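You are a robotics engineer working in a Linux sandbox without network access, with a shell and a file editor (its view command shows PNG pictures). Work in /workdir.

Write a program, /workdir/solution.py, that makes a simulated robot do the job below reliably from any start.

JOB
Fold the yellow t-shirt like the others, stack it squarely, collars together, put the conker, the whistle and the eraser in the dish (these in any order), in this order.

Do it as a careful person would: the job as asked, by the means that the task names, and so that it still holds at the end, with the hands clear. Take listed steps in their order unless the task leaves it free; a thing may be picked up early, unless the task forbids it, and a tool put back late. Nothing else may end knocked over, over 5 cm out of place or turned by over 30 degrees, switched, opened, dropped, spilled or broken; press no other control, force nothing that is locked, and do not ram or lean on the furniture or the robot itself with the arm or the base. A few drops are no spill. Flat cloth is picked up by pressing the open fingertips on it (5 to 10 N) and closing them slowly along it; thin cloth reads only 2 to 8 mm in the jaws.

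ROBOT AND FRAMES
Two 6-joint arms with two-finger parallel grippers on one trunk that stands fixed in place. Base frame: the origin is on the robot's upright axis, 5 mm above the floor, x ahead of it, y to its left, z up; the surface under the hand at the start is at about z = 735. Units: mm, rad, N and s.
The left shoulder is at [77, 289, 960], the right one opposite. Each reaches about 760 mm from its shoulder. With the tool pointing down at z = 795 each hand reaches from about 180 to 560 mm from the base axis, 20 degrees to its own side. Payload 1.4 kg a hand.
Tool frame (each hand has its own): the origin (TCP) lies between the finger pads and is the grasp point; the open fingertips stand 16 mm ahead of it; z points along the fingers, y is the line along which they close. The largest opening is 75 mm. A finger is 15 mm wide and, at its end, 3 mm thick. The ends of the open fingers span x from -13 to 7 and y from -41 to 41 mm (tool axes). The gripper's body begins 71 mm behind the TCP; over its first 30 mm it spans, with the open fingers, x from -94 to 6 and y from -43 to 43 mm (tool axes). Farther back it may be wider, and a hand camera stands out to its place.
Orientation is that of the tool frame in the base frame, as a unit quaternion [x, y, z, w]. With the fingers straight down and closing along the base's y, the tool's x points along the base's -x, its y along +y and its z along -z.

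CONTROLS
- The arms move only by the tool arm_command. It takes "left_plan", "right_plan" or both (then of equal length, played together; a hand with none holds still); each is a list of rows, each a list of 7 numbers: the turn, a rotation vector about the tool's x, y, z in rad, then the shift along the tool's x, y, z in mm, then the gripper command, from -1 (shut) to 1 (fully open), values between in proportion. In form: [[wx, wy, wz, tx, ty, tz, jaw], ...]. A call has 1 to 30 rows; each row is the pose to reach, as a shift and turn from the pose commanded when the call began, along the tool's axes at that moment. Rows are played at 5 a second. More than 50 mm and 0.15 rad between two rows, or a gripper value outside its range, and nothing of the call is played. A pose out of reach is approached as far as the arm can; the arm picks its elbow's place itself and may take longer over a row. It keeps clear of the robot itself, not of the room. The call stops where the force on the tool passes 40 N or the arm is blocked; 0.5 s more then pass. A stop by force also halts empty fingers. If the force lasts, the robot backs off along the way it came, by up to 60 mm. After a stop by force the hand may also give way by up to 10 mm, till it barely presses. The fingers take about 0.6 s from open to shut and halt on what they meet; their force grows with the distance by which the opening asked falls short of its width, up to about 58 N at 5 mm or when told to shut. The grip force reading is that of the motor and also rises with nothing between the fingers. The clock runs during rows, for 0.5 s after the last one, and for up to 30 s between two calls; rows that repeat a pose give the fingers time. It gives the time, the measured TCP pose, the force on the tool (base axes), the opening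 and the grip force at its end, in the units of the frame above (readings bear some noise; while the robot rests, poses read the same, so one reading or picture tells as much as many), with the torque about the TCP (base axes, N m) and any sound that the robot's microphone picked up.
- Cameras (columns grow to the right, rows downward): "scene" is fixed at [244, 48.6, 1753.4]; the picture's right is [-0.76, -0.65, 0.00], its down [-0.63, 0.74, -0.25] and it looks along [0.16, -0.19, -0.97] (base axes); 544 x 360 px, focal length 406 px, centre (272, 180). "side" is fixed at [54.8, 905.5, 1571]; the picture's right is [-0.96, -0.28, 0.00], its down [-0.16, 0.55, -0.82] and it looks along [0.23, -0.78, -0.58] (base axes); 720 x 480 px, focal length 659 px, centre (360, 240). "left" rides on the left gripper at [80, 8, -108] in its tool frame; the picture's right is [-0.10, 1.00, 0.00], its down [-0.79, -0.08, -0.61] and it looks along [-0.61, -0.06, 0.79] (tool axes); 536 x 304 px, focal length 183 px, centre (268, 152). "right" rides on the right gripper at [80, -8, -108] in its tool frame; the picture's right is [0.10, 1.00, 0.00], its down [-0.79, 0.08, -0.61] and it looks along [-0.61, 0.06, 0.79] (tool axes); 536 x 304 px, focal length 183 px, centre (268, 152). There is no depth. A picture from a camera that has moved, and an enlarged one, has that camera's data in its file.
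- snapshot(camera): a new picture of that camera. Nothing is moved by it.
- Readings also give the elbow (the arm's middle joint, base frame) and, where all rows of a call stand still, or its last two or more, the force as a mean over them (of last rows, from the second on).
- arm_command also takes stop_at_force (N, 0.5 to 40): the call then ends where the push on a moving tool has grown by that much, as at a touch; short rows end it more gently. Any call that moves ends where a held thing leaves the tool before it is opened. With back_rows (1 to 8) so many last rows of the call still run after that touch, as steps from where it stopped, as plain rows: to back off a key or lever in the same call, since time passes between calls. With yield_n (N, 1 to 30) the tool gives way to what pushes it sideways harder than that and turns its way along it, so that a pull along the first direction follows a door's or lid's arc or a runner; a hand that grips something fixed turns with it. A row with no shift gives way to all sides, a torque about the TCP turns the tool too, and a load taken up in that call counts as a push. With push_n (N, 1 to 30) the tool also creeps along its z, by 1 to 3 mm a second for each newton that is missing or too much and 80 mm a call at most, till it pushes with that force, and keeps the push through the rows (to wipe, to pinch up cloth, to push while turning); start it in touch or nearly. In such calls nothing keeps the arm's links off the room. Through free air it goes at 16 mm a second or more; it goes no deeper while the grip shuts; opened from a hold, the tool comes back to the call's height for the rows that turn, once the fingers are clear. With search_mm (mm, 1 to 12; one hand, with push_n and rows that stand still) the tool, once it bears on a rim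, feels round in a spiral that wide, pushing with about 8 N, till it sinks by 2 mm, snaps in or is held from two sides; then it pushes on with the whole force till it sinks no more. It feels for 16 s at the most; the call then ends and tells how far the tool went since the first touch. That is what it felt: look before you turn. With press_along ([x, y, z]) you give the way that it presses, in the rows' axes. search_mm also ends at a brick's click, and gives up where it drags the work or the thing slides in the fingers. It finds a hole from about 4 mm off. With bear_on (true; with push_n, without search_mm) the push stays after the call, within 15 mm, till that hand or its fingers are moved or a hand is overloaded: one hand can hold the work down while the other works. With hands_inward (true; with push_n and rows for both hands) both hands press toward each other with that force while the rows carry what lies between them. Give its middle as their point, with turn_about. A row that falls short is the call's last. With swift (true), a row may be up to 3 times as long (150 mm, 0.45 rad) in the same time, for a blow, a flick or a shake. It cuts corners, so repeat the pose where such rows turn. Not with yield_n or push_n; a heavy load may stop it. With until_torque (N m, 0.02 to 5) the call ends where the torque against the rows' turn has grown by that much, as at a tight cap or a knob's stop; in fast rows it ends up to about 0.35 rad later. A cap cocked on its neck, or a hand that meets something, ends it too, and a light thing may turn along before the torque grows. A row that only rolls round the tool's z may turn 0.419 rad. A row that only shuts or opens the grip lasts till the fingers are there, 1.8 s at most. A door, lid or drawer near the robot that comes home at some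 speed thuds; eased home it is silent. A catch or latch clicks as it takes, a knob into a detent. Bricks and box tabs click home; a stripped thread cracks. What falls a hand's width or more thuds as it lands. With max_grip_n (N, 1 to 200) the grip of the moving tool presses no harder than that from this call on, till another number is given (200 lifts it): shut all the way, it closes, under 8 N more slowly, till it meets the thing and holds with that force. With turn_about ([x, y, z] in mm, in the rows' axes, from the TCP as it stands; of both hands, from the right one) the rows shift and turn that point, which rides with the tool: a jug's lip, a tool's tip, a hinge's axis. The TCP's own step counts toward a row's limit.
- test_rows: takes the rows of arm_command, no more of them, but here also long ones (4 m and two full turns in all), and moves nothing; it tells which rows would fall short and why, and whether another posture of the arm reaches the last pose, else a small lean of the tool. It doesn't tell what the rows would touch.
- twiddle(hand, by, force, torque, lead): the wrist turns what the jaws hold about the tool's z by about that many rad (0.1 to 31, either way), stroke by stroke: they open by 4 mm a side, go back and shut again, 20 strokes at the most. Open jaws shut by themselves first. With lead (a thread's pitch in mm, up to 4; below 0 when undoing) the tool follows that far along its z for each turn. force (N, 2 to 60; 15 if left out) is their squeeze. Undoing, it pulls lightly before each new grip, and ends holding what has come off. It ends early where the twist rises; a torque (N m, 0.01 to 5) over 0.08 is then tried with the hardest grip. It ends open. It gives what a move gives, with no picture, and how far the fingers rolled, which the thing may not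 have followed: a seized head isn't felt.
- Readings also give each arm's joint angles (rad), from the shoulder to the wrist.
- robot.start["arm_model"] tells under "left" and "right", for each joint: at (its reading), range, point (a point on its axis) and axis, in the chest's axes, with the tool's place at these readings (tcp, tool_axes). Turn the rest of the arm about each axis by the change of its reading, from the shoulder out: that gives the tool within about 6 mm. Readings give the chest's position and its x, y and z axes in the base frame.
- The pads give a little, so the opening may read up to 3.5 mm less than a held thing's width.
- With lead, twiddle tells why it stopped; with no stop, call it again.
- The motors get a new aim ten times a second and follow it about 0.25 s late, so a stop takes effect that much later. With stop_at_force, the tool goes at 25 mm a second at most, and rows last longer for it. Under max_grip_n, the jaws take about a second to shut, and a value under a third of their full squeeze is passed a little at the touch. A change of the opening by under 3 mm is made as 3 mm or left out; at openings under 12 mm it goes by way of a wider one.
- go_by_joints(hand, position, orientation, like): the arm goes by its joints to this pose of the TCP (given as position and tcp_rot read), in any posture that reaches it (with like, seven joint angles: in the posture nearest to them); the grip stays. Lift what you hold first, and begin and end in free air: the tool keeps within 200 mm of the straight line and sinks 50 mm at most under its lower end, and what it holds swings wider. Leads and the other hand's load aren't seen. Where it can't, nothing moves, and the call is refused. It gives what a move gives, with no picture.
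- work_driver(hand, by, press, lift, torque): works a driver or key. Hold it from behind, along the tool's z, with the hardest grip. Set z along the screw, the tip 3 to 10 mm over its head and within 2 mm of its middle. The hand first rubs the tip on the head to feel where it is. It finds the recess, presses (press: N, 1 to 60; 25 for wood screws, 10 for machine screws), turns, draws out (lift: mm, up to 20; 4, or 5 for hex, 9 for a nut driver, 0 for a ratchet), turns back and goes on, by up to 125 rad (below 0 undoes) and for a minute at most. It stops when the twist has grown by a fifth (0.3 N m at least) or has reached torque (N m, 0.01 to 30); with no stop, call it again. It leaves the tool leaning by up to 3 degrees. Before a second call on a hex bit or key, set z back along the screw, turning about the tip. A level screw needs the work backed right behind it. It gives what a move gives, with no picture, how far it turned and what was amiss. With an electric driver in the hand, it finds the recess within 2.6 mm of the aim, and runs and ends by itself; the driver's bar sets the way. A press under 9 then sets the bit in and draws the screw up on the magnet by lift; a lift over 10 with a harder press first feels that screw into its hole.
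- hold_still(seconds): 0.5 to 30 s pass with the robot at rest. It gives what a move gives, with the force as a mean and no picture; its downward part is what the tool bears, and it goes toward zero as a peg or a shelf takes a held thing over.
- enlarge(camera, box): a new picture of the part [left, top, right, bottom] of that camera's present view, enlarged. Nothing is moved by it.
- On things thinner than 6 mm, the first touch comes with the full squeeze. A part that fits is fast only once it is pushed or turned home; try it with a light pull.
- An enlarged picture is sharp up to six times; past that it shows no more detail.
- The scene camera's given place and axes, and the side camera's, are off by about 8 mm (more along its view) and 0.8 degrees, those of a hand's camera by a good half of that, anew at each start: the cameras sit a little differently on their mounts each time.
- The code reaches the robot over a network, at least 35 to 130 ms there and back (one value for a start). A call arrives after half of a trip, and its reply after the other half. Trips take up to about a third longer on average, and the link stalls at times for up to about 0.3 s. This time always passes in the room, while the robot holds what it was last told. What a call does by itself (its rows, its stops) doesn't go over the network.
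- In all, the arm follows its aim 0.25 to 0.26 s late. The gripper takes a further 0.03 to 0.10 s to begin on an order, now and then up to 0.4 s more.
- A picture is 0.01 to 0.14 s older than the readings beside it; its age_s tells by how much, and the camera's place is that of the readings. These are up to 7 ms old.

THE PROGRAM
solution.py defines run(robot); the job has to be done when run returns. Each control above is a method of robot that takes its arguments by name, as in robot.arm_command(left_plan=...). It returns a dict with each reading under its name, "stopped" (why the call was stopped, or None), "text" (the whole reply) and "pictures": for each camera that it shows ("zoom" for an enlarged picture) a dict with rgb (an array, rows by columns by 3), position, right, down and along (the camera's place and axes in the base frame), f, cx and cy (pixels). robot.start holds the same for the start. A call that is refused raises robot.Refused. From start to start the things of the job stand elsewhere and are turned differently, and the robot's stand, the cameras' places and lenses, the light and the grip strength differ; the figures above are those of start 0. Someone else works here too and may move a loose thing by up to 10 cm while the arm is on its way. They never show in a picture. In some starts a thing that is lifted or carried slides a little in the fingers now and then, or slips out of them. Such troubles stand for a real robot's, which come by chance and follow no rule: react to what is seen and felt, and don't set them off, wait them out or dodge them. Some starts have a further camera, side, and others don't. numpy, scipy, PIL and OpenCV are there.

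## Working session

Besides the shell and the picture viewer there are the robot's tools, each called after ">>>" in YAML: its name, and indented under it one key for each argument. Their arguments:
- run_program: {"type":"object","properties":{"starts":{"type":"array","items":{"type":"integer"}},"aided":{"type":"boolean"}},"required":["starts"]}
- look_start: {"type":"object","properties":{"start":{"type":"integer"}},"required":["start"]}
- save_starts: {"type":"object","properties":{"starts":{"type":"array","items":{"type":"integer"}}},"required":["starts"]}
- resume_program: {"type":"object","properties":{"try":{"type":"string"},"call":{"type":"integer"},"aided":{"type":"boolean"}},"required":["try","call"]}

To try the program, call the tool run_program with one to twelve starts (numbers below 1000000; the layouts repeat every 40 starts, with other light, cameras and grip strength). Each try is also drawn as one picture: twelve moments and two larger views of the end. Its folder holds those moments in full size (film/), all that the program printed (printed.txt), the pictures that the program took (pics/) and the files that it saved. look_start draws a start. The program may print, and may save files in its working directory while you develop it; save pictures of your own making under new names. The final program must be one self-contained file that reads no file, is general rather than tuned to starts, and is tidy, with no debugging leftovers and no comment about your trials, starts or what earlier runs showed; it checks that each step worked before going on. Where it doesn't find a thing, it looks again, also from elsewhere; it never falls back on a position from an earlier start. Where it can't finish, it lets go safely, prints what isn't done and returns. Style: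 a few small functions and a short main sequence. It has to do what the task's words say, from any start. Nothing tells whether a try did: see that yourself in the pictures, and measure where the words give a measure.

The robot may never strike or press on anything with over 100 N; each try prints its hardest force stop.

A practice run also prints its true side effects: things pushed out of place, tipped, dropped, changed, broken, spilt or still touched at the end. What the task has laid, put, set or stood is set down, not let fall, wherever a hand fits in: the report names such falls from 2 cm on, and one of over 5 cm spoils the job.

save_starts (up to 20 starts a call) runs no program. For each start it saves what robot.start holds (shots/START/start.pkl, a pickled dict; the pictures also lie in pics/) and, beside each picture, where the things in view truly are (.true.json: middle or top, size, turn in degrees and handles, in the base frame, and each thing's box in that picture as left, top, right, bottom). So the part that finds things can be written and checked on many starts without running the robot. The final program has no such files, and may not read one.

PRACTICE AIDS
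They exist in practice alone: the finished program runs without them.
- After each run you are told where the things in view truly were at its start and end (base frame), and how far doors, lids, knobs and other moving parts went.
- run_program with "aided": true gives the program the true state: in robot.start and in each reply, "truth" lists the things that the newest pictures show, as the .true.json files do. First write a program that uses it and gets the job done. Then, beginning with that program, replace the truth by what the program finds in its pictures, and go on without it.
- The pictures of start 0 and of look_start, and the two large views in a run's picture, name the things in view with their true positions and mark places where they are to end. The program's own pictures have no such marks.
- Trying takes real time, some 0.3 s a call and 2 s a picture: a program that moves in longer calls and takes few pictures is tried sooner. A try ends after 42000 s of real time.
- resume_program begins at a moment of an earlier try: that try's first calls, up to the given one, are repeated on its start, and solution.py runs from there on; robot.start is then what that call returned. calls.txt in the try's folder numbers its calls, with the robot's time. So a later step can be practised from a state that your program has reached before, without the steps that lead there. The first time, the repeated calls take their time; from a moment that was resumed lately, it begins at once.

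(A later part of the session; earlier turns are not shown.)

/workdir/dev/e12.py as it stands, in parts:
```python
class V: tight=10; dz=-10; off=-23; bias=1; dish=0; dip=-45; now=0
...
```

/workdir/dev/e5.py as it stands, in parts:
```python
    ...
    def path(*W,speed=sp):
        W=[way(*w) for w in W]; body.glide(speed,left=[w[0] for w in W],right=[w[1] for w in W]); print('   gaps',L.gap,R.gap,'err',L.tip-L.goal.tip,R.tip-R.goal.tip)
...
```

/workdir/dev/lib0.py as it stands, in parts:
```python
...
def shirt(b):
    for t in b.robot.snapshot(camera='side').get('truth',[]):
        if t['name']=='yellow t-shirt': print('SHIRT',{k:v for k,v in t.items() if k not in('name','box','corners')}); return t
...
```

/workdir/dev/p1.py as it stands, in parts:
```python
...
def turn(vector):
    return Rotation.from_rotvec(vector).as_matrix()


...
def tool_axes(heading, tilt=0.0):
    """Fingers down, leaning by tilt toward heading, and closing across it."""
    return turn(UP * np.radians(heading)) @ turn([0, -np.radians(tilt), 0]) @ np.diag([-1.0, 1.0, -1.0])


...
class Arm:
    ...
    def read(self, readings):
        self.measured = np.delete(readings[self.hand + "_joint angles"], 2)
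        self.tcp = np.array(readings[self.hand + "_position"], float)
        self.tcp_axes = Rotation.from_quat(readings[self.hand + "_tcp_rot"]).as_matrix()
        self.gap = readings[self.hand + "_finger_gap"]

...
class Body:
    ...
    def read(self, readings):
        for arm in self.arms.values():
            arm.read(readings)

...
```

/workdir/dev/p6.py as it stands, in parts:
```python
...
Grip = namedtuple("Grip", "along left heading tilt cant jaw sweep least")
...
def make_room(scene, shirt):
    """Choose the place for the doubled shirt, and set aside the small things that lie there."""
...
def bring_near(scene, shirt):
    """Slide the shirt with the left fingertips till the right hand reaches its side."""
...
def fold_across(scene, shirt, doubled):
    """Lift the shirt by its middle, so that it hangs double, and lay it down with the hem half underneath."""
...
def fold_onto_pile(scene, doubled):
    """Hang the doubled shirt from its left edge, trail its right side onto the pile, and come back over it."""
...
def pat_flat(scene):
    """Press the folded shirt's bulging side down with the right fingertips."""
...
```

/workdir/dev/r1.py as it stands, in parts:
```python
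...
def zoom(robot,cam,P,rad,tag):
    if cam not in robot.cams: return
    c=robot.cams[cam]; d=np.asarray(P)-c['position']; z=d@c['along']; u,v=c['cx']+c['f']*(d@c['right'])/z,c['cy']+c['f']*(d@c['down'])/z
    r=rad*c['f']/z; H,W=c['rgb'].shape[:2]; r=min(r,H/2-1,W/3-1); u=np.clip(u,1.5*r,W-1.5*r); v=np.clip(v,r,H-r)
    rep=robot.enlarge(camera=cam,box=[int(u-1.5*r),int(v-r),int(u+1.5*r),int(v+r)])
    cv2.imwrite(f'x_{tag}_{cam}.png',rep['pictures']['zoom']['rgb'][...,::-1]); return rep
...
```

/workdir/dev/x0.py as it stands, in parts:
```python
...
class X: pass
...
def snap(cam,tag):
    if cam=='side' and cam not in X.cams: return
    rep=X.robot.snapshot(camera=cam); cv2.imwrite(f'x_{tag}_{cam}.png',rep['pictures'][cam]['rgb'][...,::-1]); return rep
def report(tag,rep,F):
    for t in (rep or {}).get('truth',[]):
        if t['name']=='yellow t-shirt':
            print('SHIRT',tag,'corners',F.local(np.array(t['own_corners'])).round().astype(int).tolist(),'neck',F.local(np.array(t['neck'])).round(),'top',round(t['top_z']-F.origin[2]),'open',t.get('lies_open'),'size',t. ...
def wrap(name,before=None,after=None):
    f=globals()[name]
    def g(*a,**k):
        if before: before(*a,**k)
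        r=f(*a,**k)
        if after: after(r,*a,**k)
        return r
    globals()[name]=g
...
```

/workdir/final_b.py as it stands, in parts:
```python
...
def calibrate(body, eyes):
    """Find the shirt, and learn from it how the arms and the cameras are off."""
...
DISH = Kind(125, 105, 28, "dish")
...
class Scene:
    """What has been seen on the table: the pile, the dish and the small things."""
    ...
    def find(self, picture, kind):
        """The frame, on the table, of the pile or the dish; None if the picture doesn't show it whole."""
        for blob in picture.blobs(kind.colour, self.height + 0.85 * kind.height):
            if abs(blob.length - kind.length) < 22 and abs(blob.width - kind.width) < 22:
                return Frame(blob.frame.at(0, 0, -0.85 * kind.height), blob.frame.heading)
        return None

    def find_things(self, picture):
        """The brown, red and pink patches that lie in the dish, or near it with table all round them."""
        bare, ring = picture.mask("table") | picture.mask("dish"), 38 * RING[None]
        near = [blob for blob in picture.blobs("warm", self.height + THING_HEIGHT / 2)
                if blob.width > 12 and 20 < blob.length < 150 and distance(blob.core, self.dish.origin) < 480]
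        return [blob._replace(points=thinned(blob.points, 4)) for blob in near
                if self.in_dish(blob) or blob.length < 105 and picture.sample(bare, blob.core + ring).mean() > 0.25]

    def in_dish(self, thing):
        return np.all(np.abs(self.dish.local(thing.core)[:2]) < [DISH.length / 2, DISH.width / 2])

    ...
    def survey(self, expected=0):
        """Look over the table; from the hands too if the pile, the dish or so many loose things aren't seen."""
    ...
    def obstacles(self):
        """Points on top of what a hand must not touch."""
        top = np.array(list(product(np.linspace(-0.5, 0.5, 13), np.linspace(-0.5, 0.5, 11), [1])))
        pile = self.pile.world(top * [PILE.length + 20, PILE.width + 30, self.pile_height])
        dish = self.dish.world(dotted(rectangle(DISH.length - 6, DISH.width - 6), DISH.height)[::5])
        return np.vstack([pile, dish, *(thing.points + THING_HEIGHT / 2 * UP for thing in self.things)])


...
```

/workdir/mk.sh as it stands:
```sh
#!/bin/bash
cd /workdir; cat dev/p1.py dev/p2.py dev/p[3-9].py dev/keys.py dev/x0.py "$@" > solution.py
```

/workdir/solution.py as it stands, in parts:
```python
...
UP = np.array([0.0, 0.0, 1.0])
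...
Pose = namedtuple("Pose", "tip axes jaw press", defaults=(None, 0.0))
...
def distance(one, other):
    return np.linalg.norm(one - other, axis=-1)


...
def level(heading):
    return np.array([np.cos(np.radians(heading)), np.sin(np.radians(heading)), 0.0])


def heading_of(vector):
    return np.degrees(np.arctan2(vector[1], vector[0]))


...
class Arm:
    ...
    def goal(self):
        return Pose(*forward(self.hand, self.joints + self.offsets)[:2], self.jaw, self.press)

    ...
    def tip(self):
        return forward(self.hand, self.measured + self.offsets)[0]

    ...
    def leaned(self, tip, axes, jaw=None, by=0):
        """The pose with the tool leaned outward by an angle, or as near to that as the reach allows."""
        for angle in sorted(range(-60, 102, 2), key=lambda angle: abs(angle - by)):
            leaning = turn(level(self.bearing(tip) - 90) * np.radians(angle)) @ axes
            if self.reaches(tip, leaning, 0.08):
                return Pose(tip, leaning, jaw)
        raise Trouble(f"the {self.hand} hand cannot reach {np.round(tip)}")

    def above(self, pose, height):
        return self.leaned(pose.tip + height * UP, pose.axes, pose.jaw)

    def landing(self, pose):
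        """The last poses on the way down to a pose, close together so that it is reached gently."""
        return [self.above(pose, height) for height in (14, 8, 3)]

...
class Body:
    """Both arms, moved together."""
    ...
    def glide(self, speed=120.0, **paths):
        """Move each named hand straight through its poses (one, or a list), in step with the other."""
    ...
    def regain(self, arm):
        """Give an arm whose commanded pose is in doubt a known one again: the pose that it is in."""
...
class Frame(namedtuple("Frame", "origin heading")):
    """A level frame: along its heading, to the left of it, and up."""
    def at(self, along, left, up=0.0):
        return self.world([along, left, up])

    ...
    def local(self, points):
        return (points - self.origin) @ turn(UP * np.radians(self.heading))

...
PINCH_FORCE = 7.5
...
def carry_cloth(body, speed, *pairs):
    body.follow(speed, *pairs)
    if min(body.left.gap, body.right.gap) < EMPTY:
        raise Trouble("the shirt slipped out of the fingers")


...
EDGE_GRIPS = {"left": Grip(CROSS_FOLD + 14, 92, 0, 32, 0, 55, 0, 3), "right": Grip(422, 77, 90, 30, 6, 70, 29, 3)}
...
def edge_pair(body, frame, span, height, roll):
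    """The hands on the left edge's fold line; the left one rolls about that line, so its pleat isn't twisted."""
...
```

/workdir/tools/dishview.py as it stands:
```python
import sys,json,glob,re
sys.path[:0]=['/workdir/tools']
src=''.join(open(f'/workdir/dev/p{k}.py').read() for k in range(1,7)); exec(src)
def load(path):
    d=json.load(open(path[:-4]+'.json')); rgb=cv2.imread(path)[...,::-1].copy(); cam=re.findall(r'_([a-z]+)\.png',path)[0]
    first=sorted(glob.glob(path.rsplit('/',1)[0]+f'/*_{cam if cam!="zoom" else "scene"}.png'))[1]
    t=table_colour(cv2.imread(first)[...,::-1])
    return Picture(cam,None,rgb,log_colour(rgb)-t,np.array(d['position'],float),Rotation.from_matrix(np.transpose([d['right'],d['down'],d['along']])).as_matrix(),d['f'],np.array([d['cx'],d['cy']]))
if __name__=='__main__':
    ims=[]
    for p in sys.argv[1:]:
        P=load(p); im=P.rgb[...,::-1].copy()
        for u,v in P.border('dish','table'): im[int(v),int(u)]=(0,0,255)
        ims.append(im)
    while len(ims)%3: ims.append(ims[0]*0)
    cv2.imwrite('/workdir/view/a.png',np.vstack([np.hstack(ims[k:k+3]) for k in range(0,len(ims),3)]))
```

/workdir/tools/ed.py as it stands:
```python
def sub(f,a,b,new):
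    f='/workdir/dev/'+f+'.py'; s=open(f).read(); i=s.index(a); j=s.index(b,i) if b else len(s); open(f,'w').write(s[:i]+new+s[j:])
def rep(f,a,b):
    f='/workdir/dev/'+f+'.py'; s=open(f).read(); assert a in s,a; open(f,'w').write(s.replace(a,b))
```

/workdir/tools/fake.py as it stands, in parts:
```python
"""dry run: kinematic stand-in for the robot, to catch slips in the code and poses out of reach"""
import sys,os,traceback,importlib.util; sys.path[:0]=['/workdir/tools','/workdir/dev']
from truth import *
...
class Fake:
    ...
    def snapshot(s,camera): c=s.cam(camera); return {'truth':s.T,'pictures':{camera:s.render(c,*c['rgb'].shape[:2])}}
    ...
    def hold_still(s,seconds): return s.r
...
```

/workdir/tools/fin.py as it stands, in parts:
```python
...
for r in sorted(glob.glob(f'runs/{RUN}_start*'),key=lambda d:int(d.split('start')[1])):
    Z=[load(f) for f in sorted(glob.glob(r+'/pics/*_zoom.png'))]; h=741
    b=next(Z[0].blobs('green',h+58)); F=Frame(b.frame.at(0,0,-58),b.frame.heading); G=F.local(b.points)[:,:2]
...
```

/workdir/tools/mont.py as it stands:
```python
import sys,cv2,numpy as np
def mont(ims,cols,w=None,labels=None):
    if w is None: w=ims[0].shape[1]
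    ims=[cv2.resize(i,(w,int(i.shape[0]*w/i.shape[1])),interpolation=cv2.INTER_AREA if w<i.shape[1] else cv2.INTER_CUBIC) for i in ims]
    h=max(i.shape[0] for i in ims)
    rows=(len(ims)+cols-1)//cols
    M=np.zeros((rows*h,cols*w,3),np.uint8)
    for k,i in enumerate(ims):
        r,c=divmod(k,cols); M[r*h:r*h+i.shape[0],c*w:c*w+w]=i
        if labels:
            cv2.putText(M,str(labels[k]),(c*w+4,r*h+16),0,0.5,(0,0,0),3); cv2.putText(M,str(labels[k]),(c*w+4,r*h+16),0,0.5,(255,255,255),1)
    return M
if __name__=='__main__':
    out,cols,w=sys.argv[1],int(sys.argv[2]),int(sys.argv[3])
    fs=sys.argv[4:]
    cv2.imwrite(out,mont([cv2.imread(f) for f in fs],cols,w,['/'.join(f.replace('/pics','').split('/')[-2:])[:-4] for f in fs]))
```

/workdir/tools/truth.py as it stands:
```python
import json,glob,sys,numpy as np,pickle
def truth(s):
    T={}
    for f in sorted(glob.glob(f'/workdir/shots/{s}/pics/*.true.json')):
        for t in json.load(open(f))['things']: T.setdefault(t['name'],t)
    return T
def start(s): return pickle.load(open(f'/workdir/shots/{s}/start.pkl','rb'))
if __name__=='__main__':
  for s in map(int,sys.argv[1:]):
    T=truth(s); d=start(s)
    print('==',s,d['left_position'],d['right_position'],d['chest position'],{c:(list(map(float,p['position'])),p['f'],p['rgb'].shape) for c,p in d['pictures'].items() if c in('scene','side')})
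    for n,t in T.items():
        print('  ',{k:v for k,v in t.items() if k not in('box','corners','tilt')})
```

View /workdir/runs/036_start20/x_left.png

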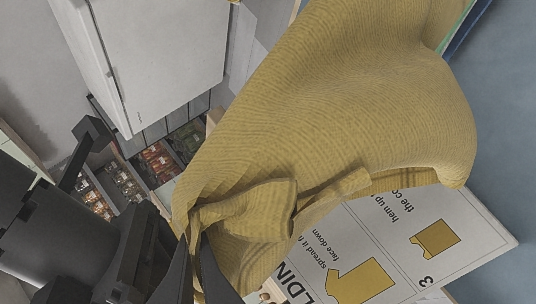

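```bash
cd /workdir && cat > dev/r3.py <<'EOF'

def experiment(robot):
    body=Body(robot)
    for c in('scene','side'):
        with suppress(robot.Refused): rep=robot.snapshot(camera=c); X.cams[c]=rep['pictures'][c]
        if c=='scene': T={t['name']:t for t in rep['truth']}
    z=T['conker']['foot_top_z'][0]
    for arm,o in zip(body.arms.values(),OFFS): body.regain(arm); arm.offsets=np.radians(o); arm.jaw=EDGE_GRIPS[arm.hand].jaw
    poses={h:a.goal._replace(tip=np.r_[a.goal.tip[:2],z+2]) for h,a in body.arms.items()}
    hd=heading_of(poses['right'].tip-poses['left'].tip)+4.8; cloth=Frame(Frame(poses['right'].tip,hd).at(-422,-77,-2),hd)
    grips={h:g._replace(**V.get(h,{})) for h,g in EDGE_GRIPS.items()}
    poses={h:p._replace(tip=cloth.at(*grips[h][:2],2),jaw=grips[h].jaw) for h,p in poses.items()}
    poses={h:body.arms[h].leaned(*p[:3]) for h,p in poses.items()}
    def show(tag,F):
        t=[t for t in robot.snapshot(camera='scene')['truth'] if t['name']=='yellow t-shirt'][0]
        print(tag,str(F.local(np.array([*t['own_corners'][:2],t['neck']])).round().astype(int).tolist()).replace(' ',''),body.left.gap,body.right.gap,end=' ')
    print(V); show('flat',cloth)
    body.glide(**{h:body.arms[h].above(p,40) for h,p in poses.items()})
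    close_on(body,cloth,grips,poses,PINCH_FORCE)
    zoom('side',cloth.at(350,77),130,'pin'); snap('right','pin'); snap('left','pin')
    span=distance(body.left.goal.tip,body.right.goal.tip)+10; start=Frame(np.r_[body.left.goal.tip[:2],z],hd)
    carry_cloth(body,150,*(edge_pair(body,start,span,h,0) for h in(110,230,400)))
    robot.hold_still(seconds=1); show('hang',Frame(body.right.tip,hd)); print(); zoom('side',body.right.tip-100*UP,200,'hang'); snap('left','hang')
def close_on(body,cloth,grips,poses,force):
    paths={}
    for hand,pose in poses.items():
        sweep=-grips[hand].sweep*level(cloth.heading); d=V.get('delay',0); w=max(d,0) if hand=='left' else max(-d,0)
        paths[hand]=[*body.arms[hand].landing(pose),*(Pose(pose.tip+part*sweep,pose.axes,(1-part)*pose.jaw,force) for part in (*[0]*w,*np.linspace(0,1,7),*[1]*(1+abs(d)-w)))]
    try: body.glide(80,**paths)
    except Trouble as e: print('STOP',e); body.glide(80,**{hand:path[-1:]*4 for hand,path in paths.items()})
    body.glide(**{hand:body.arms[hand].above(body.arms[hand].goal,3) for hand in poses})
def instrument(): pass
EOF
cat > tools/v.sh <<'EOF'
#!/bin/bash
cd /workdir; ./mk.sh dev/r3.py; echo "OFFS=${2:-[[-0.2,0.9,-0.8,1.9,1.9,1.6],[0.6,-0.5,1.4,-1.6,-0.2,-0.7]]}; V=dict($1)" >> solution.py
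EOF
chmod +x tools/v.sh; tools/v.sh ""
```

```text
(no output)
```

>>> resume_program:
  try: "030_start20"
  call: 60
  aided: true

```text
start 20: the program ran to its end; ended at 126 s after 17 calls; force stops 0; side effects: child tee is still touched; picture: runs/037_start20/film.png
truly, at the start (base frame, mm): yellow t-shirt middle [460.0, 311.0, 747.0], its own corners (two of the hem, then the upper outer ends) [[215.0, 458.0, 746.0], [242.0, 126.0, 747.0], [593.0, 68.0, 748.0], [554.0, 571.0, 748.0]], the middle of its top edge [662.0, 327.0, 746.0], 100% lying open; conker middle [413.0, -15.0, 757.0], turned -90.0 degrees; finds dish top [403.0, -217.0, 749.0], turned -81.0 degrees; whistle middle [358.0, -89.0, 754.0], turned 63.0 degrees; eraser middle [297.0, 24.0, 753.0], turned 105.0 degrees; dish middle [403.0, -217.0, 759.0], turned -81.0 degrees; folded green t-shirt middle [597.0, -129.0, 797.0], turned -76.0 degrees; folded white t-shirt middle [603.0, -130.0, 775.0], turned -75.0 degrees; folded blue t-shirt middle [608.0, -124.0, 755.0], turned -78.0 degrees
truly, at the end (base frame, mm): yellow t-shirt middle [495.0, 198.0, 1037.0], its own corners (two of the hem, then the upper outer ends) [[498.0, 112.0, 1067.0], [542.0, 117.0, 933.0], [449.0, 169.0, 828.0], [532.0, 183.0, 1022.0]], the middle of its top edge [459.0, 95.0, 1082.0], 15% lying open; conker middle [413.0, -15.0, 757.0], turned -90.0 degrees; finds dish top [403.0, -217.0, 749.0], turned -81.0 degrees; whistle middle [358.0, -89.0, 754.0], turned 63.0 degrees; eraser middle [297.0, 24.0, 753.0], turned 105.0 degrees; folded green t-shirt middle [597.0, -129.0, 797.0], turned -76.0 degrees
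```

```bash
cd /workdir && tools/v.sh "delay=7"
```

```text
(no output)
```

>>> resume_program:
  try: "030_start20"
  call: 60
  aided: true

```text
start 20: the program ran to its end; ended at 128 s after 17 calls; force stops 0; side effects: child tee is still touched; picture: runs/038_start20/film.png
truly, at the start (base frame, mm): yellow t-shirt middle [460.0, 311.0, 747.0], its own corners (two of the hem, then the upper outer ends) [[215.0, 458.0, 746.0], [242.0, 126.0, 747.0], [593.0, 68.0, 748.0], [554.0, 571.0, 748.0]], the middle of its top edge [662.0, 327.0, 746.0], 100% lying open; conker middle [413.0, -15.0, 757.0], turned -90.0 degrees; finds dish top [403.0, -217.0, 749.0], turned -81.0 degrees; whistle middle [358.0, -89.0, 754.0], turned 63.0 degrees; eraser middle [297.0, 24.0, 753.0], turned 105.0 degrees; dish middle [403.0, -217.0, 759.0], turned -81.0 degrees; folded green t-shirt middle [597.0, -129.0, 797.0], turned -76.0 degrees; folded white t-shirt middle [603.0, -130.0, 775.0], turned -75.0 degrees; folded blue t-shirt middle [608.0, -124.0, 755.0], turned -78.0 degrees
truly, at the end (base frame, mm): yellow t-shirt middle [495.0, 200.0, 1032.0], its own corners (two of the hem, then the upper outer ends) [[490.0, 122.0, 1066.0], [524.0, 108.0, 921.0], [455.0, 175.0, 824.0], [543.0, 180.0, 1020.0]], the middle of its top edge [460.0, 98.0, 1078.0], 14% lying open; conker middle [413.0, -15.0, 757.0], turned -90.0 degrees; finds dish top [403.0, -217.0, 749.0], turned -81.0 degrees; whistle middle [358.0, -89.0, 754.0], turned 63.0 degrees; eraser middle [297.0, 24.0, 753.0], turned 105.0 degrees; folded green t-shirt middle [597.0, -129.0, 797.0], turned -76.0 degrees
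```

```bash
cd /workdir && cp final_b.py solution.py; D=$(ls -d runs/* | tail -2); for d in $D; do cat $d/out.txt; done; python3 tools/mont.py view/b.png 4 450 $(for d in $D; do echo $d/x_{pin_side,pin_right,hang_side,hang_left}.png; done)
```

```text
{}
flat [[434,171,1],[439,-151,3],[441,1,6]] 55.1 70.4 hang [[6,16,-69],[0,60,-203],[25,-22,-54]] 4.2 5.3 
{'delay': 7}
flat [[434,171,1],[439,-151,3],[441,1,6]] 55.1 70.4 hang [[-5,8,-67],[7,44,-212],[20,-21,-55]] 4.1 3.9 
```

View /workdir/view/b.png

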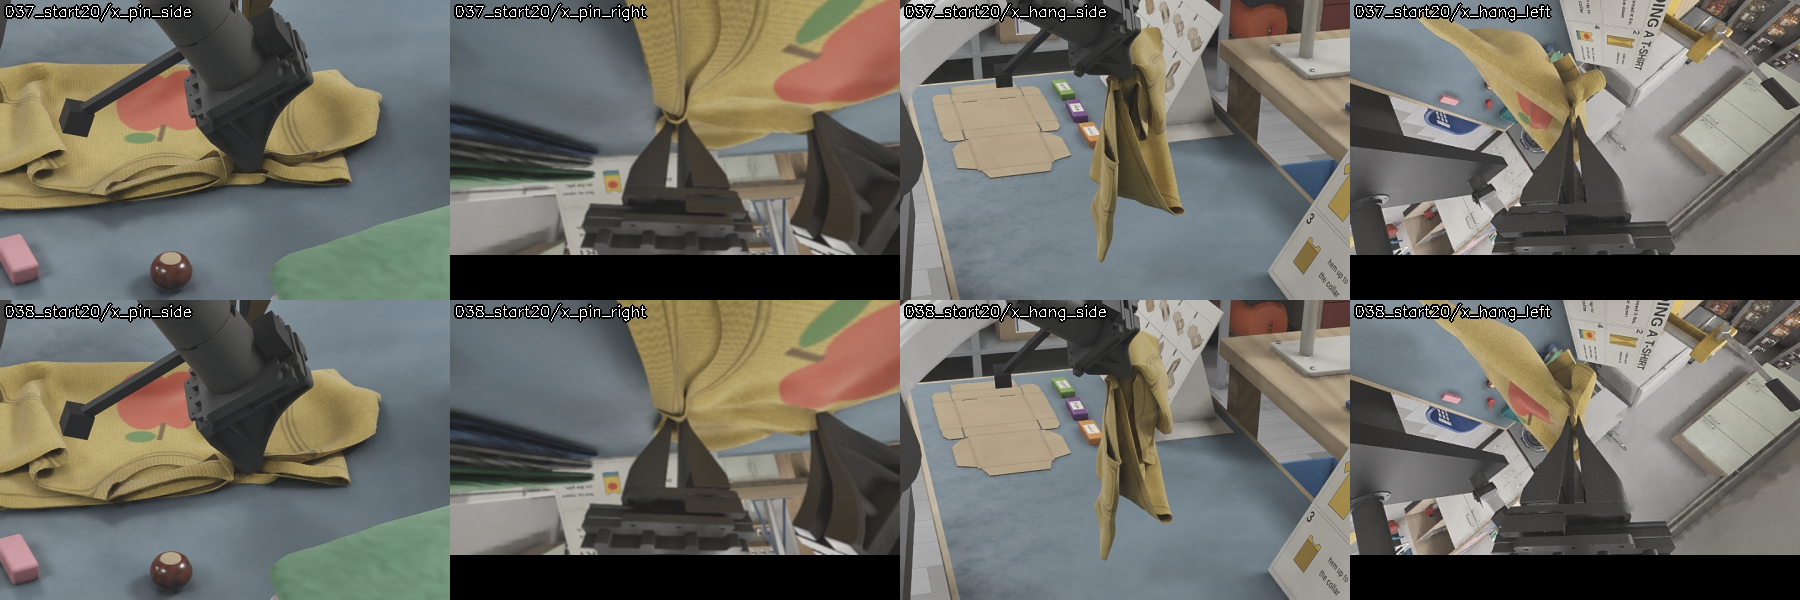

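```bash
cd /workdir && python3 - <<'EOF'
import cv2,numpy as np
def c(f,l,t,r,b,W): im=cv2.imread(f); H0,W0=im.shape[:2]; im=im[int(t*H0):int(b*H0),int(l*W0):int(r*W0)]; im=cv2.resize(im,(int(im.shape[1]*W/im.shape[0]),W),interpolation=cv2.INTER_CUBIC); return np.uint8(np.clip(im*1.5,0,255))
cv2.imwrite('view/b.png',np.hstack([c('runs/037_start20/x_pin_side.png',.35,.35,.85,.75,480),c('runs/037_start20/x_hang_side.png',.38,.15,.68,.8,480),c('runs/031_start20/x_p4_right.png',.4,.3,.6,.65,480)]))
EOF
```

```text
(no output)
```

View /workdir/view/b.png

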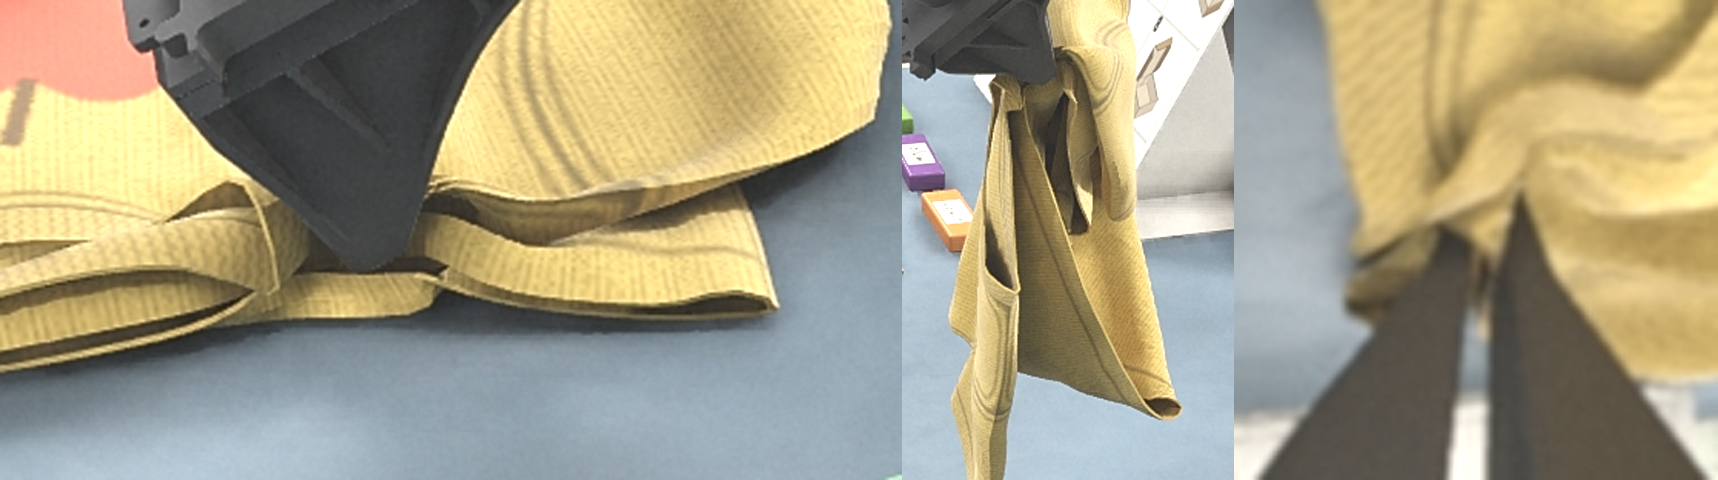

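```bash
cd /workdir && python3 - <<'EOF'
s=open('dev/r3.py').read()
s=s.replace("Pose(pose.tip+part*sweep,pose.axes,(1-part)*pose.jaw,force) for part in (*[0]*w,*np.linspace(0,1,7),","Pose(pose.tip+part*sweep,turn(level(cloth.heading+90)*np.radians(V.get('more',0)*part**2*(hand=='right')))@pose.axes,(1-part)*pose.jaw,force) for part in (*[0]*w,*np.linspace(0,1,V.get('n',7)),")
s=s.replace("p._replace(tip=cloth.at(*grips[h][:2],2),jaw=grips[h].jaw)","Pose(cloth.at(*grips[h][:2],2),turn(level(hd+90)*np.radians(grips[h].cant-EDGE_GRIPS[h].cant))@p.axes,grips[h].jaw)")
s=s.replace("poses,PINCH_FORCE)","poses,V.get('force',PINCH_FORCE))").replace("; snap('left','pin')","").replace(" zoom('side',body.right.tip-100*UP,200,'hang'); snap('left','hang')","")
open('dev/r3.py','w').write(s)
EOF
tools/v.sh "more=12"
```

```text
(no output)
```

>>> resume_program:
  try: "030_start20"
  call: 60
  aided: true

```text
start 20: the program ran to its end; ended at 126 s after 14 calls; force stops 0; side effects: child tee is still touched; picture: runs/039_start20/film.png
truly, at the start (base frame, mm): yellow t-shirt middle [460.0, 311.0, 747.0], its own corners (two of the hem, then the upper outer ends) [[215.0, 458.0, 746.0], [242.0, 126.0, 747.0], [593.0, 68.0, 748.0], [554.0, 571.0, 748.0]], the middle of its top edge [662.0, 327.0, 746.0], 100% lying open; conker middle [413.0, -15.0, 757.0], turned -90.0 degrees; finds dish top [403.0, -217.0, 749.0], turned -81.0 degrees; whistle middle [358.0, -89.0, 754.0], turned 63.0 degrees; eraser middle [297.0, 24.0, 753.0], turned 105.0 degrees; dish middle [403.0, -217.0, 759.0], turned -81.0 degrees; folded green t-shirt middle [597.0, -129.0, 797.0], turned -76.0 degrees; folded white t-shirt middle [603.0, -130.0, 775.0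], turned -75.0 degrees; folded blue t-shirt middle [608.0, -124.0, 755.0], turned -78.0 degrees
truly, at the end (base frame, mm): yellow t-shirt middle [493.0, 192.0, 1037.0], its own corners (two of the hem, then the upper outer ends) [[497.0, 99.0, 1081.0], [483.0, 87.0, 915.0], [449.0, 172.0, 823.0], [532.0, 173.0, 1028.0]], the middle of its top edge [455.0, 96.0, 1076.0], 14% lying open; conker middle [413.0, -15.0, 757.0], turned -90.0 degrees; finds dish top [403.0, -217.0, 749.0], turned -81.0 degrees; whistle middle [358.0, -89.0, 754.0], turned 63.0 degrees; eraser middle [297.0, 24.0, 753.0], turned 105.0 degrees; folded green t-shirt middle [597.0, -129.0, 797.0], turned -76.0 degrees
```

```bash
cd /workdir; tools/v.sh "right=dict(cant=2)"
```

```text
(no output)
```

>>> resume_program:
  try: "030_start20"
  call: 60
  aided: true

```text
start 20: the program ran to its end; ended at 126 s after 14 calls; force stops 0; side effects: child tee is still touched; picture: runs/040_start20/film.png
truly, at the start (base frame, mm): yellow t-shirt middle [460.0, 311.0, 747.0], its own corners (two of the hem, then the upper outer ends) [[215.0, 458.0, 746.0], [242.0, 126.0, 747.0], [593.0, 68.0, 748.0], [554.0, 571.0, 748.0]], the middle of its top edge [662.0, 327.0, 746.0], 100% lying open; conker middle [413.0, -15.0, 757.0], turned -90.0 degrees; finds dish top [403.0, -217.0, 749.0], turned -81.0 degrees; whistle middle [358.0, -89.0, 754.0], turned 63.0 degrees; eraser middle [297.0, 24.0, 753.0], turned 105.0 degrees; dish middle [403.0, -217.0, 759.0], turned -81.0 degrees; folded green t-shirt middle [597.0, -129.0, 797.0], turned -76.0 degrees; folded white t-shirt middle [603.0, -130.0, 775.0], turned -75.0 degrees; folded blue t-shirt middle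 [608.0, -124.0, 755.0], turned -78.0 degrees
truly, at the end (base frame, mm): yellow t-shirt middle [494.0, 190.0, 1038.0], its own corners (two of the hem, then the upper outer ends) [[501.0, 94.0, 1075.0], [469.0, 89.0, 914.0], [460.0, 165.0, 823.0], [543.0, 170.0, 1032.0]], the middle of its top edge [453.0, 91.0, 1078.0], 13% lying open; conker middle [413.0, -15.0, 757.0], turned -90.0 degrees; finds dish top [403.0, -217.0, 749.0], turned -81.0 degrees; whistle middle [358.0, -89.0, 754.0], turned 63.0 degrees; eraser middle [297.0, 24.0, 753.0], turned 105.0 degrees; folded green t-shirt middle [597.0, -129.0, 797.0], turned -76.0 degrees
```

```bash
cd /workdir && tools/v.sh "right=dict(cant=11)"
```

```text
(no output)
```

>>> resume_program:
  try: "030_start20"
  call: 60
  aided: true

```text
start 20: the program ran to its end; ended at 125 s after 14 calls; force stops 0; side effects: child tee is still touched; picture: runs/041_start20/film.png
truly, at the start (base frame, mm): yellow t-shirt middle [460.0, 311.0, 747.0], its own corners (two of the hem, then the upper outer ends) [[215.0, 458.0, 746.0], [242.0, 126.0, 747.0], [593.0, 68.0, 748.0], [554.0, 571.0, 748.0]], the middle of its top edge [662.0, 327.0, 746.0], 100% lying open; conker middle [413.0, -15.0, 757.0], turned -90.0 degrees; finds dish top [403.0, -217.0, 749.0], turned -81.0 degrees; whistle middle [358.0, -89.0, 754.0], turned 63.0 degrees; eraser middle [297.0, 24.0, 753.0], turned 105.0 degrees; dish middle [403.0, -217.0, 759.0], turned -81.0 degrees; folded green t-shirt middle [597.0, -129.0, 797.0], turned -76.0 degrees; folded white t-shirt middle [603.0, -130.0, 775.0], turned -75.0 degrees; folded blue t-shirt middle [608.0, -124.0, 755.0], turned -78.0 degrees
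truly, at the end (base frame, mm): yellow t-shirt middle [501.0, 201.0, 1037.0], its own corners (two of the hem, then the upper outer ends) [[510.0, 119.0, 1047.0], [530.0, 103.0, 926.0], [469.0, 175.0, 825.0], [547.0, 184.0, 1023.0]], the middle of its top edge [462.0, 100.0, 1079.0], 13% lying open; conker middle [413.0, -15.0, 757.0], turned -90.0 degrees; finds dish top [403.0, -217.0, 749.0], turned -81.0 degrees; whistle middle [358.0, -89.0, 754.0], turned 63.0 degrees; eraser middle [297.0, 24.0, 753.0], turned 105.0 degrees; folded green t-shirt middle [597.0, -129.0, 797.0], turned -76.0 degrees
```

```bash
cd /workdir && cp final_b.py solution.py; cat > tools/vs.sh <<'EOF'
#!/bin/bash
cd /workdir; cp final_b.py solution.py; D=$(ls -d runs/* | tail -$1); for d in $D; do sed -E 's/flat.*hang//' $d/out.txt | tr '\n' ' '; echo; done
python3 - $D <<'EOP'
import cv2,numpy as np,sys
def c(f,l,t,r,b,W): im=cv2.imread(f); H0,W0=im.shape[:2]; im=im[int(t*H0):int(b*H0),int(l*W0):int(r*W0)]; im=cv2.resize(im,(int(im.shape[1]*W/im.shape[0]),W),interpolation=cv2.INTER_CUBIC); return np.uint8(np.clip(im*1.4,0,255))
cv2.imwrite('view/b.png',np.hstack([c(d+'/x_pin_side.png',.38,.35,.8,.75,280) for d in sys.argv[1:]]))
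EOP
EOF
chmod +x tools/vs.sh; tools/vs.sh 3
```

```text
{'more': 12}  [[17,16,-48],[30,2,-214],[22,-26,-53]] 4.2 3.9  
{'right': {'cant': 2}}  [[26,21,-55],[32,-11,-216],[31,-27,-52]] 3.4 3.9  
{'right': {'cant': 11}}  [[-4,28,-91],[12,49,-212],[17,-19,-59]] 8.0 2.4  
```

View /workdir/view/b.png

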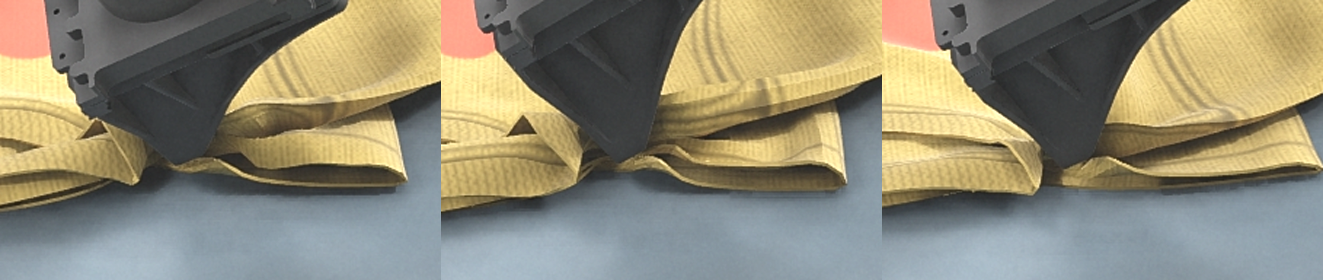

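```bash
cd /workdir; tools/v.sh "more=10,right=dict(cant=-2)"
```

```text
(no output)
```

>>> resume_program:
  try: "030_start20"
  call: 60
  aided: true

```text
start 20: the program ran to its end; ended at 125 s after 14 calls; force stops 0; side effects: child tee is still touched; picture: runs/042_start20/film.png
truly, at the start (base frame, mm): yellow t-shirt middle [460.0, 311.0, 747.0], its own corners (two of the hem, then the upper outer ends) [[215.0, 458.0, 746.0], [242.0, 126.0, 747.0], [593.0, 68.0, 748.0], [554.0, 571.0, 748.0]], the middle of its top edge [662.0, 327.0, 746.0], 100% lying open; conker middle [413.0, -15.0, 757.0], turned -90.0 degrees; finds dish top [403.0, -217.0, 749.0], turned -81.0 degrees; whistle middle [358.0, -89.0, 754.0], turned 63.0 degrees; eraser middle [297.0, 24.0, 753.0], turned 105.0 degrees; dish middle [403.0, -217.0, 759.0], turned -81.0 degrees; folded green t-shirt middle [597.0, -129.0, 797.0], turned -76.0 degrees; folded white t-shirt middle [603.0, -130.0, 775.0], turned -75.0 degrees; folded blue t-shirt middle [608.0, -124.0, 755.0], turned -78.0 degrees
truly, at the end (base frame, mm): yellow t-shirt middle [494.0, 190.0, 1039.0], its own corners (two of the hem, then the upper outer ends) [[497.0, 92.0, 1070.0], [465.0, 84.0, 915.0], [450.0, 170.0, 825.0], [534.0, 166.0, 1025.0]], the middle of its top edge [451.0, 95.0, 1076.0], 13% lying open; conker middle [413.0, -15.0, 757.0], turned -90.0 degrees; finds dish top [403.0, -217.0, 749.0], turned -81.0 degrees; whistle middle [358.0, -89.0, 754.0], turned 63.0 degrees; eraser middle [297.0, 24.0, 753.0], turned 105.0 degrees; folded green t-shirt middle [597.0, -129.0, 797.0], turned -76.0 degrees
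```

```bash
cd /workdir && tools/v.sh "more=10,right=dict(cant=1)"
```

```text
(no output)
```

>>> resume_program:
  try: "030_start20"
  call: 60
  aided: true

```text
start 20: the program ran to its end; ended at 126 s after 14 calls; force stops 0; side effects: child tee is still touched; picture: runs/043_start20/film.png
truly, at the start (base frame, mm): yellow t-shirt middle [460.0, 311.0, 747.0], its own corners (two of the hem, then the upper outer ends) [[215.0, 458.0, 746.0], [242.0, 126.0, 747.0], [593.0, 68.0, 748.0], [554.0, 571.0, 748.0]], the middle of its top edge [662.0, 327.0, 746.0], 100% lying open; conker middle [413.0, -15.0, 757.0], turned -90.0 degrees; finds dish top [403.0, -217.0, 749.0], turned -81.0 degrees; whistle middle [358.0, -89.0, 754.0], turned 63.0 degrees; eraser middle [297.0, 24.0, 753.0], turned 105.0 degrees; dish middle [403.0, -217.0, 759.0], turned -81.0 degrees; folded green t-shirt middle [597.0, -129.0, 797.0], turned -76.0 degrees; folded white t-shirt middle [603.0, -130.0, 775.0], turned -75.0 degrees; folded blue t-shirt middle [608.0, -124.0, 755.0], turned -78.0 degrees
truly, at the end (base frame, mm): yellow t-shirt middle [497.0, 192.0, 1042.0], its own corners (two of the hem, then the upper outer ends) [[509.0, 87.0, 1082.0], [467.0, 89.0, 917.0], [468.0, 177.0, 825.0], [545.0, 171.0, 1031.0]], the middle of its top edge [451.0, 98.0, 1076.0], 13% lying open; conker middle [413.0, -15.0, 757.0], turned -90.0 degrees; finds dish top [403.0, -217.0, 749.0], turned -81.0 degrees; whistle middle [358.0, -89.0, 754.0], turned 63.0 degrees; eraser middle [297.0, 24.0, 753.0], turned 105.0 degrees; folded green t-shirt middle [597.0, -129.0, 797.0], turned -76.0 degrees
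```

```bash
cd /workdir && tools/v.sh "more=10,right=dict(cant=3.5)"
```

```text
(no output)
```

>>> resume_program:
  try: "030_start20"
  call: 60
  aided: true

```text
start 20: the program ran to its end; ended at 125 s after 14 calls; force stops 0; side effects: child tee is still touched; picture: runs/044_start20/film.png
truly, at the start (base frame, mm): yellow t-shirt middle [460.0, 311.0, 747.0], its own corners (two of the hem, then the upper outer ends) [[215.0, 458.0, 746.0], [242.0, 126.0, 747.0], [593.0, 68.0, 748.0], [554.0, 571.0, 748.0]], the middle of its top edge [662.0, 327.0, 746.0], 100% lying open; conker middle [413.0, -15.0, 757.0], turned -90.0 degrees; finds dish top [403.0, -217.0, 749.0], turned -81.0 degrees; whistle middle [358.0, -89.0, 754.0], turned 63.0 degrees; eraser middle [297.0, 24.0, 753.0], turned 105.0 degrees; dish middle [403.0, -217.0, 759.0], turned -81.0 degrees; folded green t-shirt middle [597.0, -129.0, 797.0], turned -76.0 degrees; folded white t-shirt middle [603.0, -130.0, 775.0], turned -75.0 degrees; folded blue t-shirt middle [608.0, -124.0, 755.0], turned -78.0 degrees
truly, at the end (base frame, mm): yellow t-shirt middle [494.0, 187.0, 1041.0], its own corners (two of the hem, then the upper outer ends) [[518.0, 84.0, 1089.0], [459.0, 79.0, 918.0], [458.0, 162.0, 824.0], [543.0, 164.0, 1034.0]], the middle of its top edge [448.0, 93.0, 1079.0], 14% lying open; conker middle [413.0, -15.0, 757.0], turned -90.0 degrees; finds dish top [403.0, -217.0, 749.0], turned -81.0 degrees; whistle middle [358.0, -89.0, 754.0], turned 63.0 degrees; eraser middle [297.0, 24.0, 753.0], turned 105.0 degrees; folded green t-shirt middle [597.0, -129.0, 797.0], turned -76.0 degrees
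```

```bash
cd /workdir && tools/v.sh "more=10,right=dict(cant=8.5)"
```

```text
(no output)
```

>>> resume_program:
  try: "030_start20"
  call: 60
  aided: true

```text
start 20: the program ran to its end; ended at 126 s after 14 calls; force stops 0; side effects: child tee is still touched; picture: runs/045_start20/film.png
truly, at the start (base frame, mm): yellow t-shirt middle [460.0, 311.0, 747.0], its own corners (two of the hem, then the upper outer ends) [[215.0, 458.0, 746.0], [242.0, 126.0, 747.0], [593.0, 68.0, 748.0], [554.0, 571.0, 748.0]], the middle of its top edge [662.0, 327.0, 746.0], 100% lying open; conker middle [413.0, -15.0, 757.0], turned -90.0 degrees; finds dish top [403.0, -217.0, 749.0], turned -81.0 degrees; whistle middle [358.0, -89.0, 754.0], turned 63.0 degrees; eraser middle [297.0, 24.0, 753.0], turned 105.0 degrees; dish middle [403.0, -217.0, 759.0], turned -81.0 degrees; folded green t-shirt middle [597.0, -129.0, 797.0], turned -76.0 degrees; folded white t-shirt middle [603.0, -130.0, 775.0], turned -75.0 degrees; folded blue t-shirt middle [608.0, -124.0, 755.0], turned -78.0 degrees
truly, at the end (base frame, mm): yellow t-shirt middle [499.0, 205.0, 1030.0], its own corners (two of the hem, then the upper outer ends) [[499.0, 118.0, 1063.0], [549.0, 134.0, 922.0], [457.0, 187.0, 820.0], [545.0, 182.0, 1023.0]], the middle of its top edge [464.0, 102.0, 1070.0], 15% lying open; conker middle [413.0, -15.0, 757.0], turned -90.0 degrees; finds dish top [403.0, -217.0, 749.0], turned -81.0 degrees; whistle middle [358.0, -89.0, 754.0], turned 63.0 degrees; eraser middle [297.0, 24.0, 753.0], turned 105.0 degrees; folded green t-shirt middle [597.0, -129.0, 797.0], turned -76.0 degrees
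```

```bash
cd /workdir; tools/vs.sh 4
```

```text
{'more': 10, 'right': {'cant': -2}}  [[27,18,-61],[36,-14,-216],[26,-29,-55]] 4.6 4.6  
{'more': 10, 'right': {'cant': 1}}  [[34,30,-48],[34,-12,-213],[25,-29,-54]] 4.4 4.9  
{'more': 10, 'right': {'cant': 3.5}}  [[33,38,-44],[40,-21,-215],[27,-33,-54]] 5.6 4.9  
{'more': 10, 'right': {'cant': 8.5}}  [[-1,17,-69],[-18,66,-210],[16,-18,-62]] 4.4 2.7  
```

View /workdir/view/b.png

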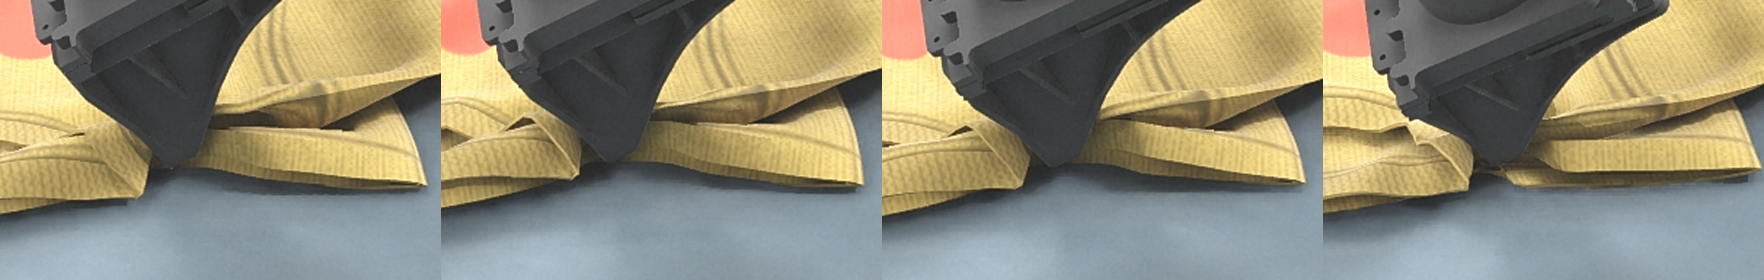

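```bash
cd /workdir && python3 - <<'EOF'
import sys; sys.path.insert(0,'tools')
from ed import rep
rep('p6','''def cloth_pose(scene, arm, cloth, grip):''','''def canted(axes, cloth, angle):
    """The tool turned so that the finger on the collar's side stands lower."""
    return turn(level(cloth.heading + 90) * np.radians(angle)) @ axes


def cloth_pose(scene, arm, cloth, grip):''')
rep('p6','''    obstacles, options = scene.obstacles(), []
    tip, cant = cloth.at(grip.along, grip.left, 2), turn(level(cloth.heading + 90) * np.radians(grip.cant))
''','''    tip, obstacles, options = cloth.at(grip.along, grip.left, 2), scene.obstacles(), []
''')
rep('p6','cant @ tool_axes(cloth.heading + grip.heading + askew, tilt), grip.jaw)','canted(tool_axes(cloth.heading + grip.heading + askew, tilt), cloth, grip.cant), grip.jaw)')
rep('p6','''    """Press the open fingertips on the cloth, close them slowly along it, and ease off."""
''','''    """Press the open fingertips on the cloth, close them slowly along it, and ease off.

    Where one finger stands on the table and one on the cloth, the cant grows as they close, so that both bear.
    """
''')
rep('p6','''        sweep = -grips[hand].sweep * level(cloth.heading)
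        paths[hand] = [*body.arms[hand].landing(pose),
                       *(Pose(pose.tip + part * sweep, pose.axes, (1 - part) * pose.jaw, force)
                         for part in (*np.linspace(0, 1, 7), 1))]
''','''        sweep, paths[hand] = -grips[hand].sweep * level(cloth.heading), body.arms[hand].landing(pose)
        for part in (*np.linspace(0, 1, 7), 1):
            axes = canted(pose.axes, cloth, 4 * grips[hand].cant * part**2)
            paths[hand].append(Pose(pose.tip + part * sweep, axes, (1 - part) * pose.jaw, force))
''')
rep('p6','Grip(422, 77, 90, 30, 6, 70, 29, 3)','Grip(422, 77, 90, 30, 2.5, 70, 29, 3)')
EOF
cat > dev/e12.py <<'EOF'

def experiment(robot):
    scene=Scene(robot); shirt=calibrate(scene.body,scene.eyes); scene.height=shirt.origin[2]; scene.survey(3); X.pics=False
    def more(r,body,*a):
        if X.c==4 and not X.fake: report('b',zoom('scene',scene.pile.at(0,0,150),240,'Lb'),Frame(body.right.tip,scene.pile.heading))
    wrap('carry_cloth',None,more)
    place=make_room(scene,shirt); doubled=fold_across(scene,bring_near(scene,shirt),place); scene.survey()
    fold_onto_pile(scene,doubled); pat_flat(scene)
EOF
cat > tools/hs.py <<'EOF'
"""one line a run: pinch gaps, hem corners doubled / hanging / at the end, neck, top"""
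import glob,re,sys,numpy as np
for d in sorted(glob.glob(f'runs/{sys.argv[1]}_start*/out.txt'),key=lambda d:int(d.split('start')[1][:-8])):
    s=open(d).read(); o=[d.split('start')[1][:-8],' '.join(h[0]+v for h,v in re.findall(r'PINCH (\w+) ([\d.]+)',s)[2:])]
    for tag in('half','b','end'):
        m=re.search(rf'SHIRT {tag} corners (\[\[.*?\]\]) neck \[(.*?)\] top (\S+)',s)
        if m:
            C,n=eval(m[1]),np.array(m[2].split(),float)
            o+=[tag[0],[int(C[k][0]-n[0]) for k in(0,1)] if tag!='b' else C[1][1]]+(['hemL',C[0][1],'neck',int(n[0]),int(n[1]),'top',m[3]] if tag=='end' else [])
    F=re.findall(r'FINAL (.*)',s); o+=[re.sub(r'\.| (?= )','',F[-1])] if F else []
    print(*o,*re.findall(r'(?:Trouble|Error|Trying|Not done).*',s))
EOF
cat > /tmp/ph.py <<'EOF'
import sys,glob; sys.argv=['x']; sys.path.insert(0,'/workdir/tools')
from dishview import *
S=Scene.__new__(Scene); S.height=741; W=[]
for r in sorted(glob.glob('/workdir/runs/03[04]_*')+glob.glob('/workdir/runs/02[78]_*')):
  for f in sorted(glob.glob(r+'/pics/*_zoom.png')):
    P=load(f); S.dish=S.find(P,DISH)
    if S.dish and abs(P.axes[2,2])>.85:
        T=S.find_things(P); W+=[t.width for t in T if not S.in_dish(t)]
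        if len(T)>3 or any(t.width<20 and not S.in_dish(t) for t in T): print(r[-12:],f[-12:-9],len(T),[(round(t.length),round(t.width),*S.dish.local(t.core)[:2].round().astype(int).tolist()) for t in T if t.width<20 or t.length>70])
print(np.histogram(W,[12,14,16,18,20,22,24,26,30,40,99]))
EOF
(python3 /tmp/ph.py > /tmp/ph.txt 2>&1 &) ; ./mk.sh dev/e12.py; python3 tools/fake.py 20 | tail -3
```

```text
START 20
PLAN [500.  97.] -90 rS 593 block 0 places 163
  time 154
```

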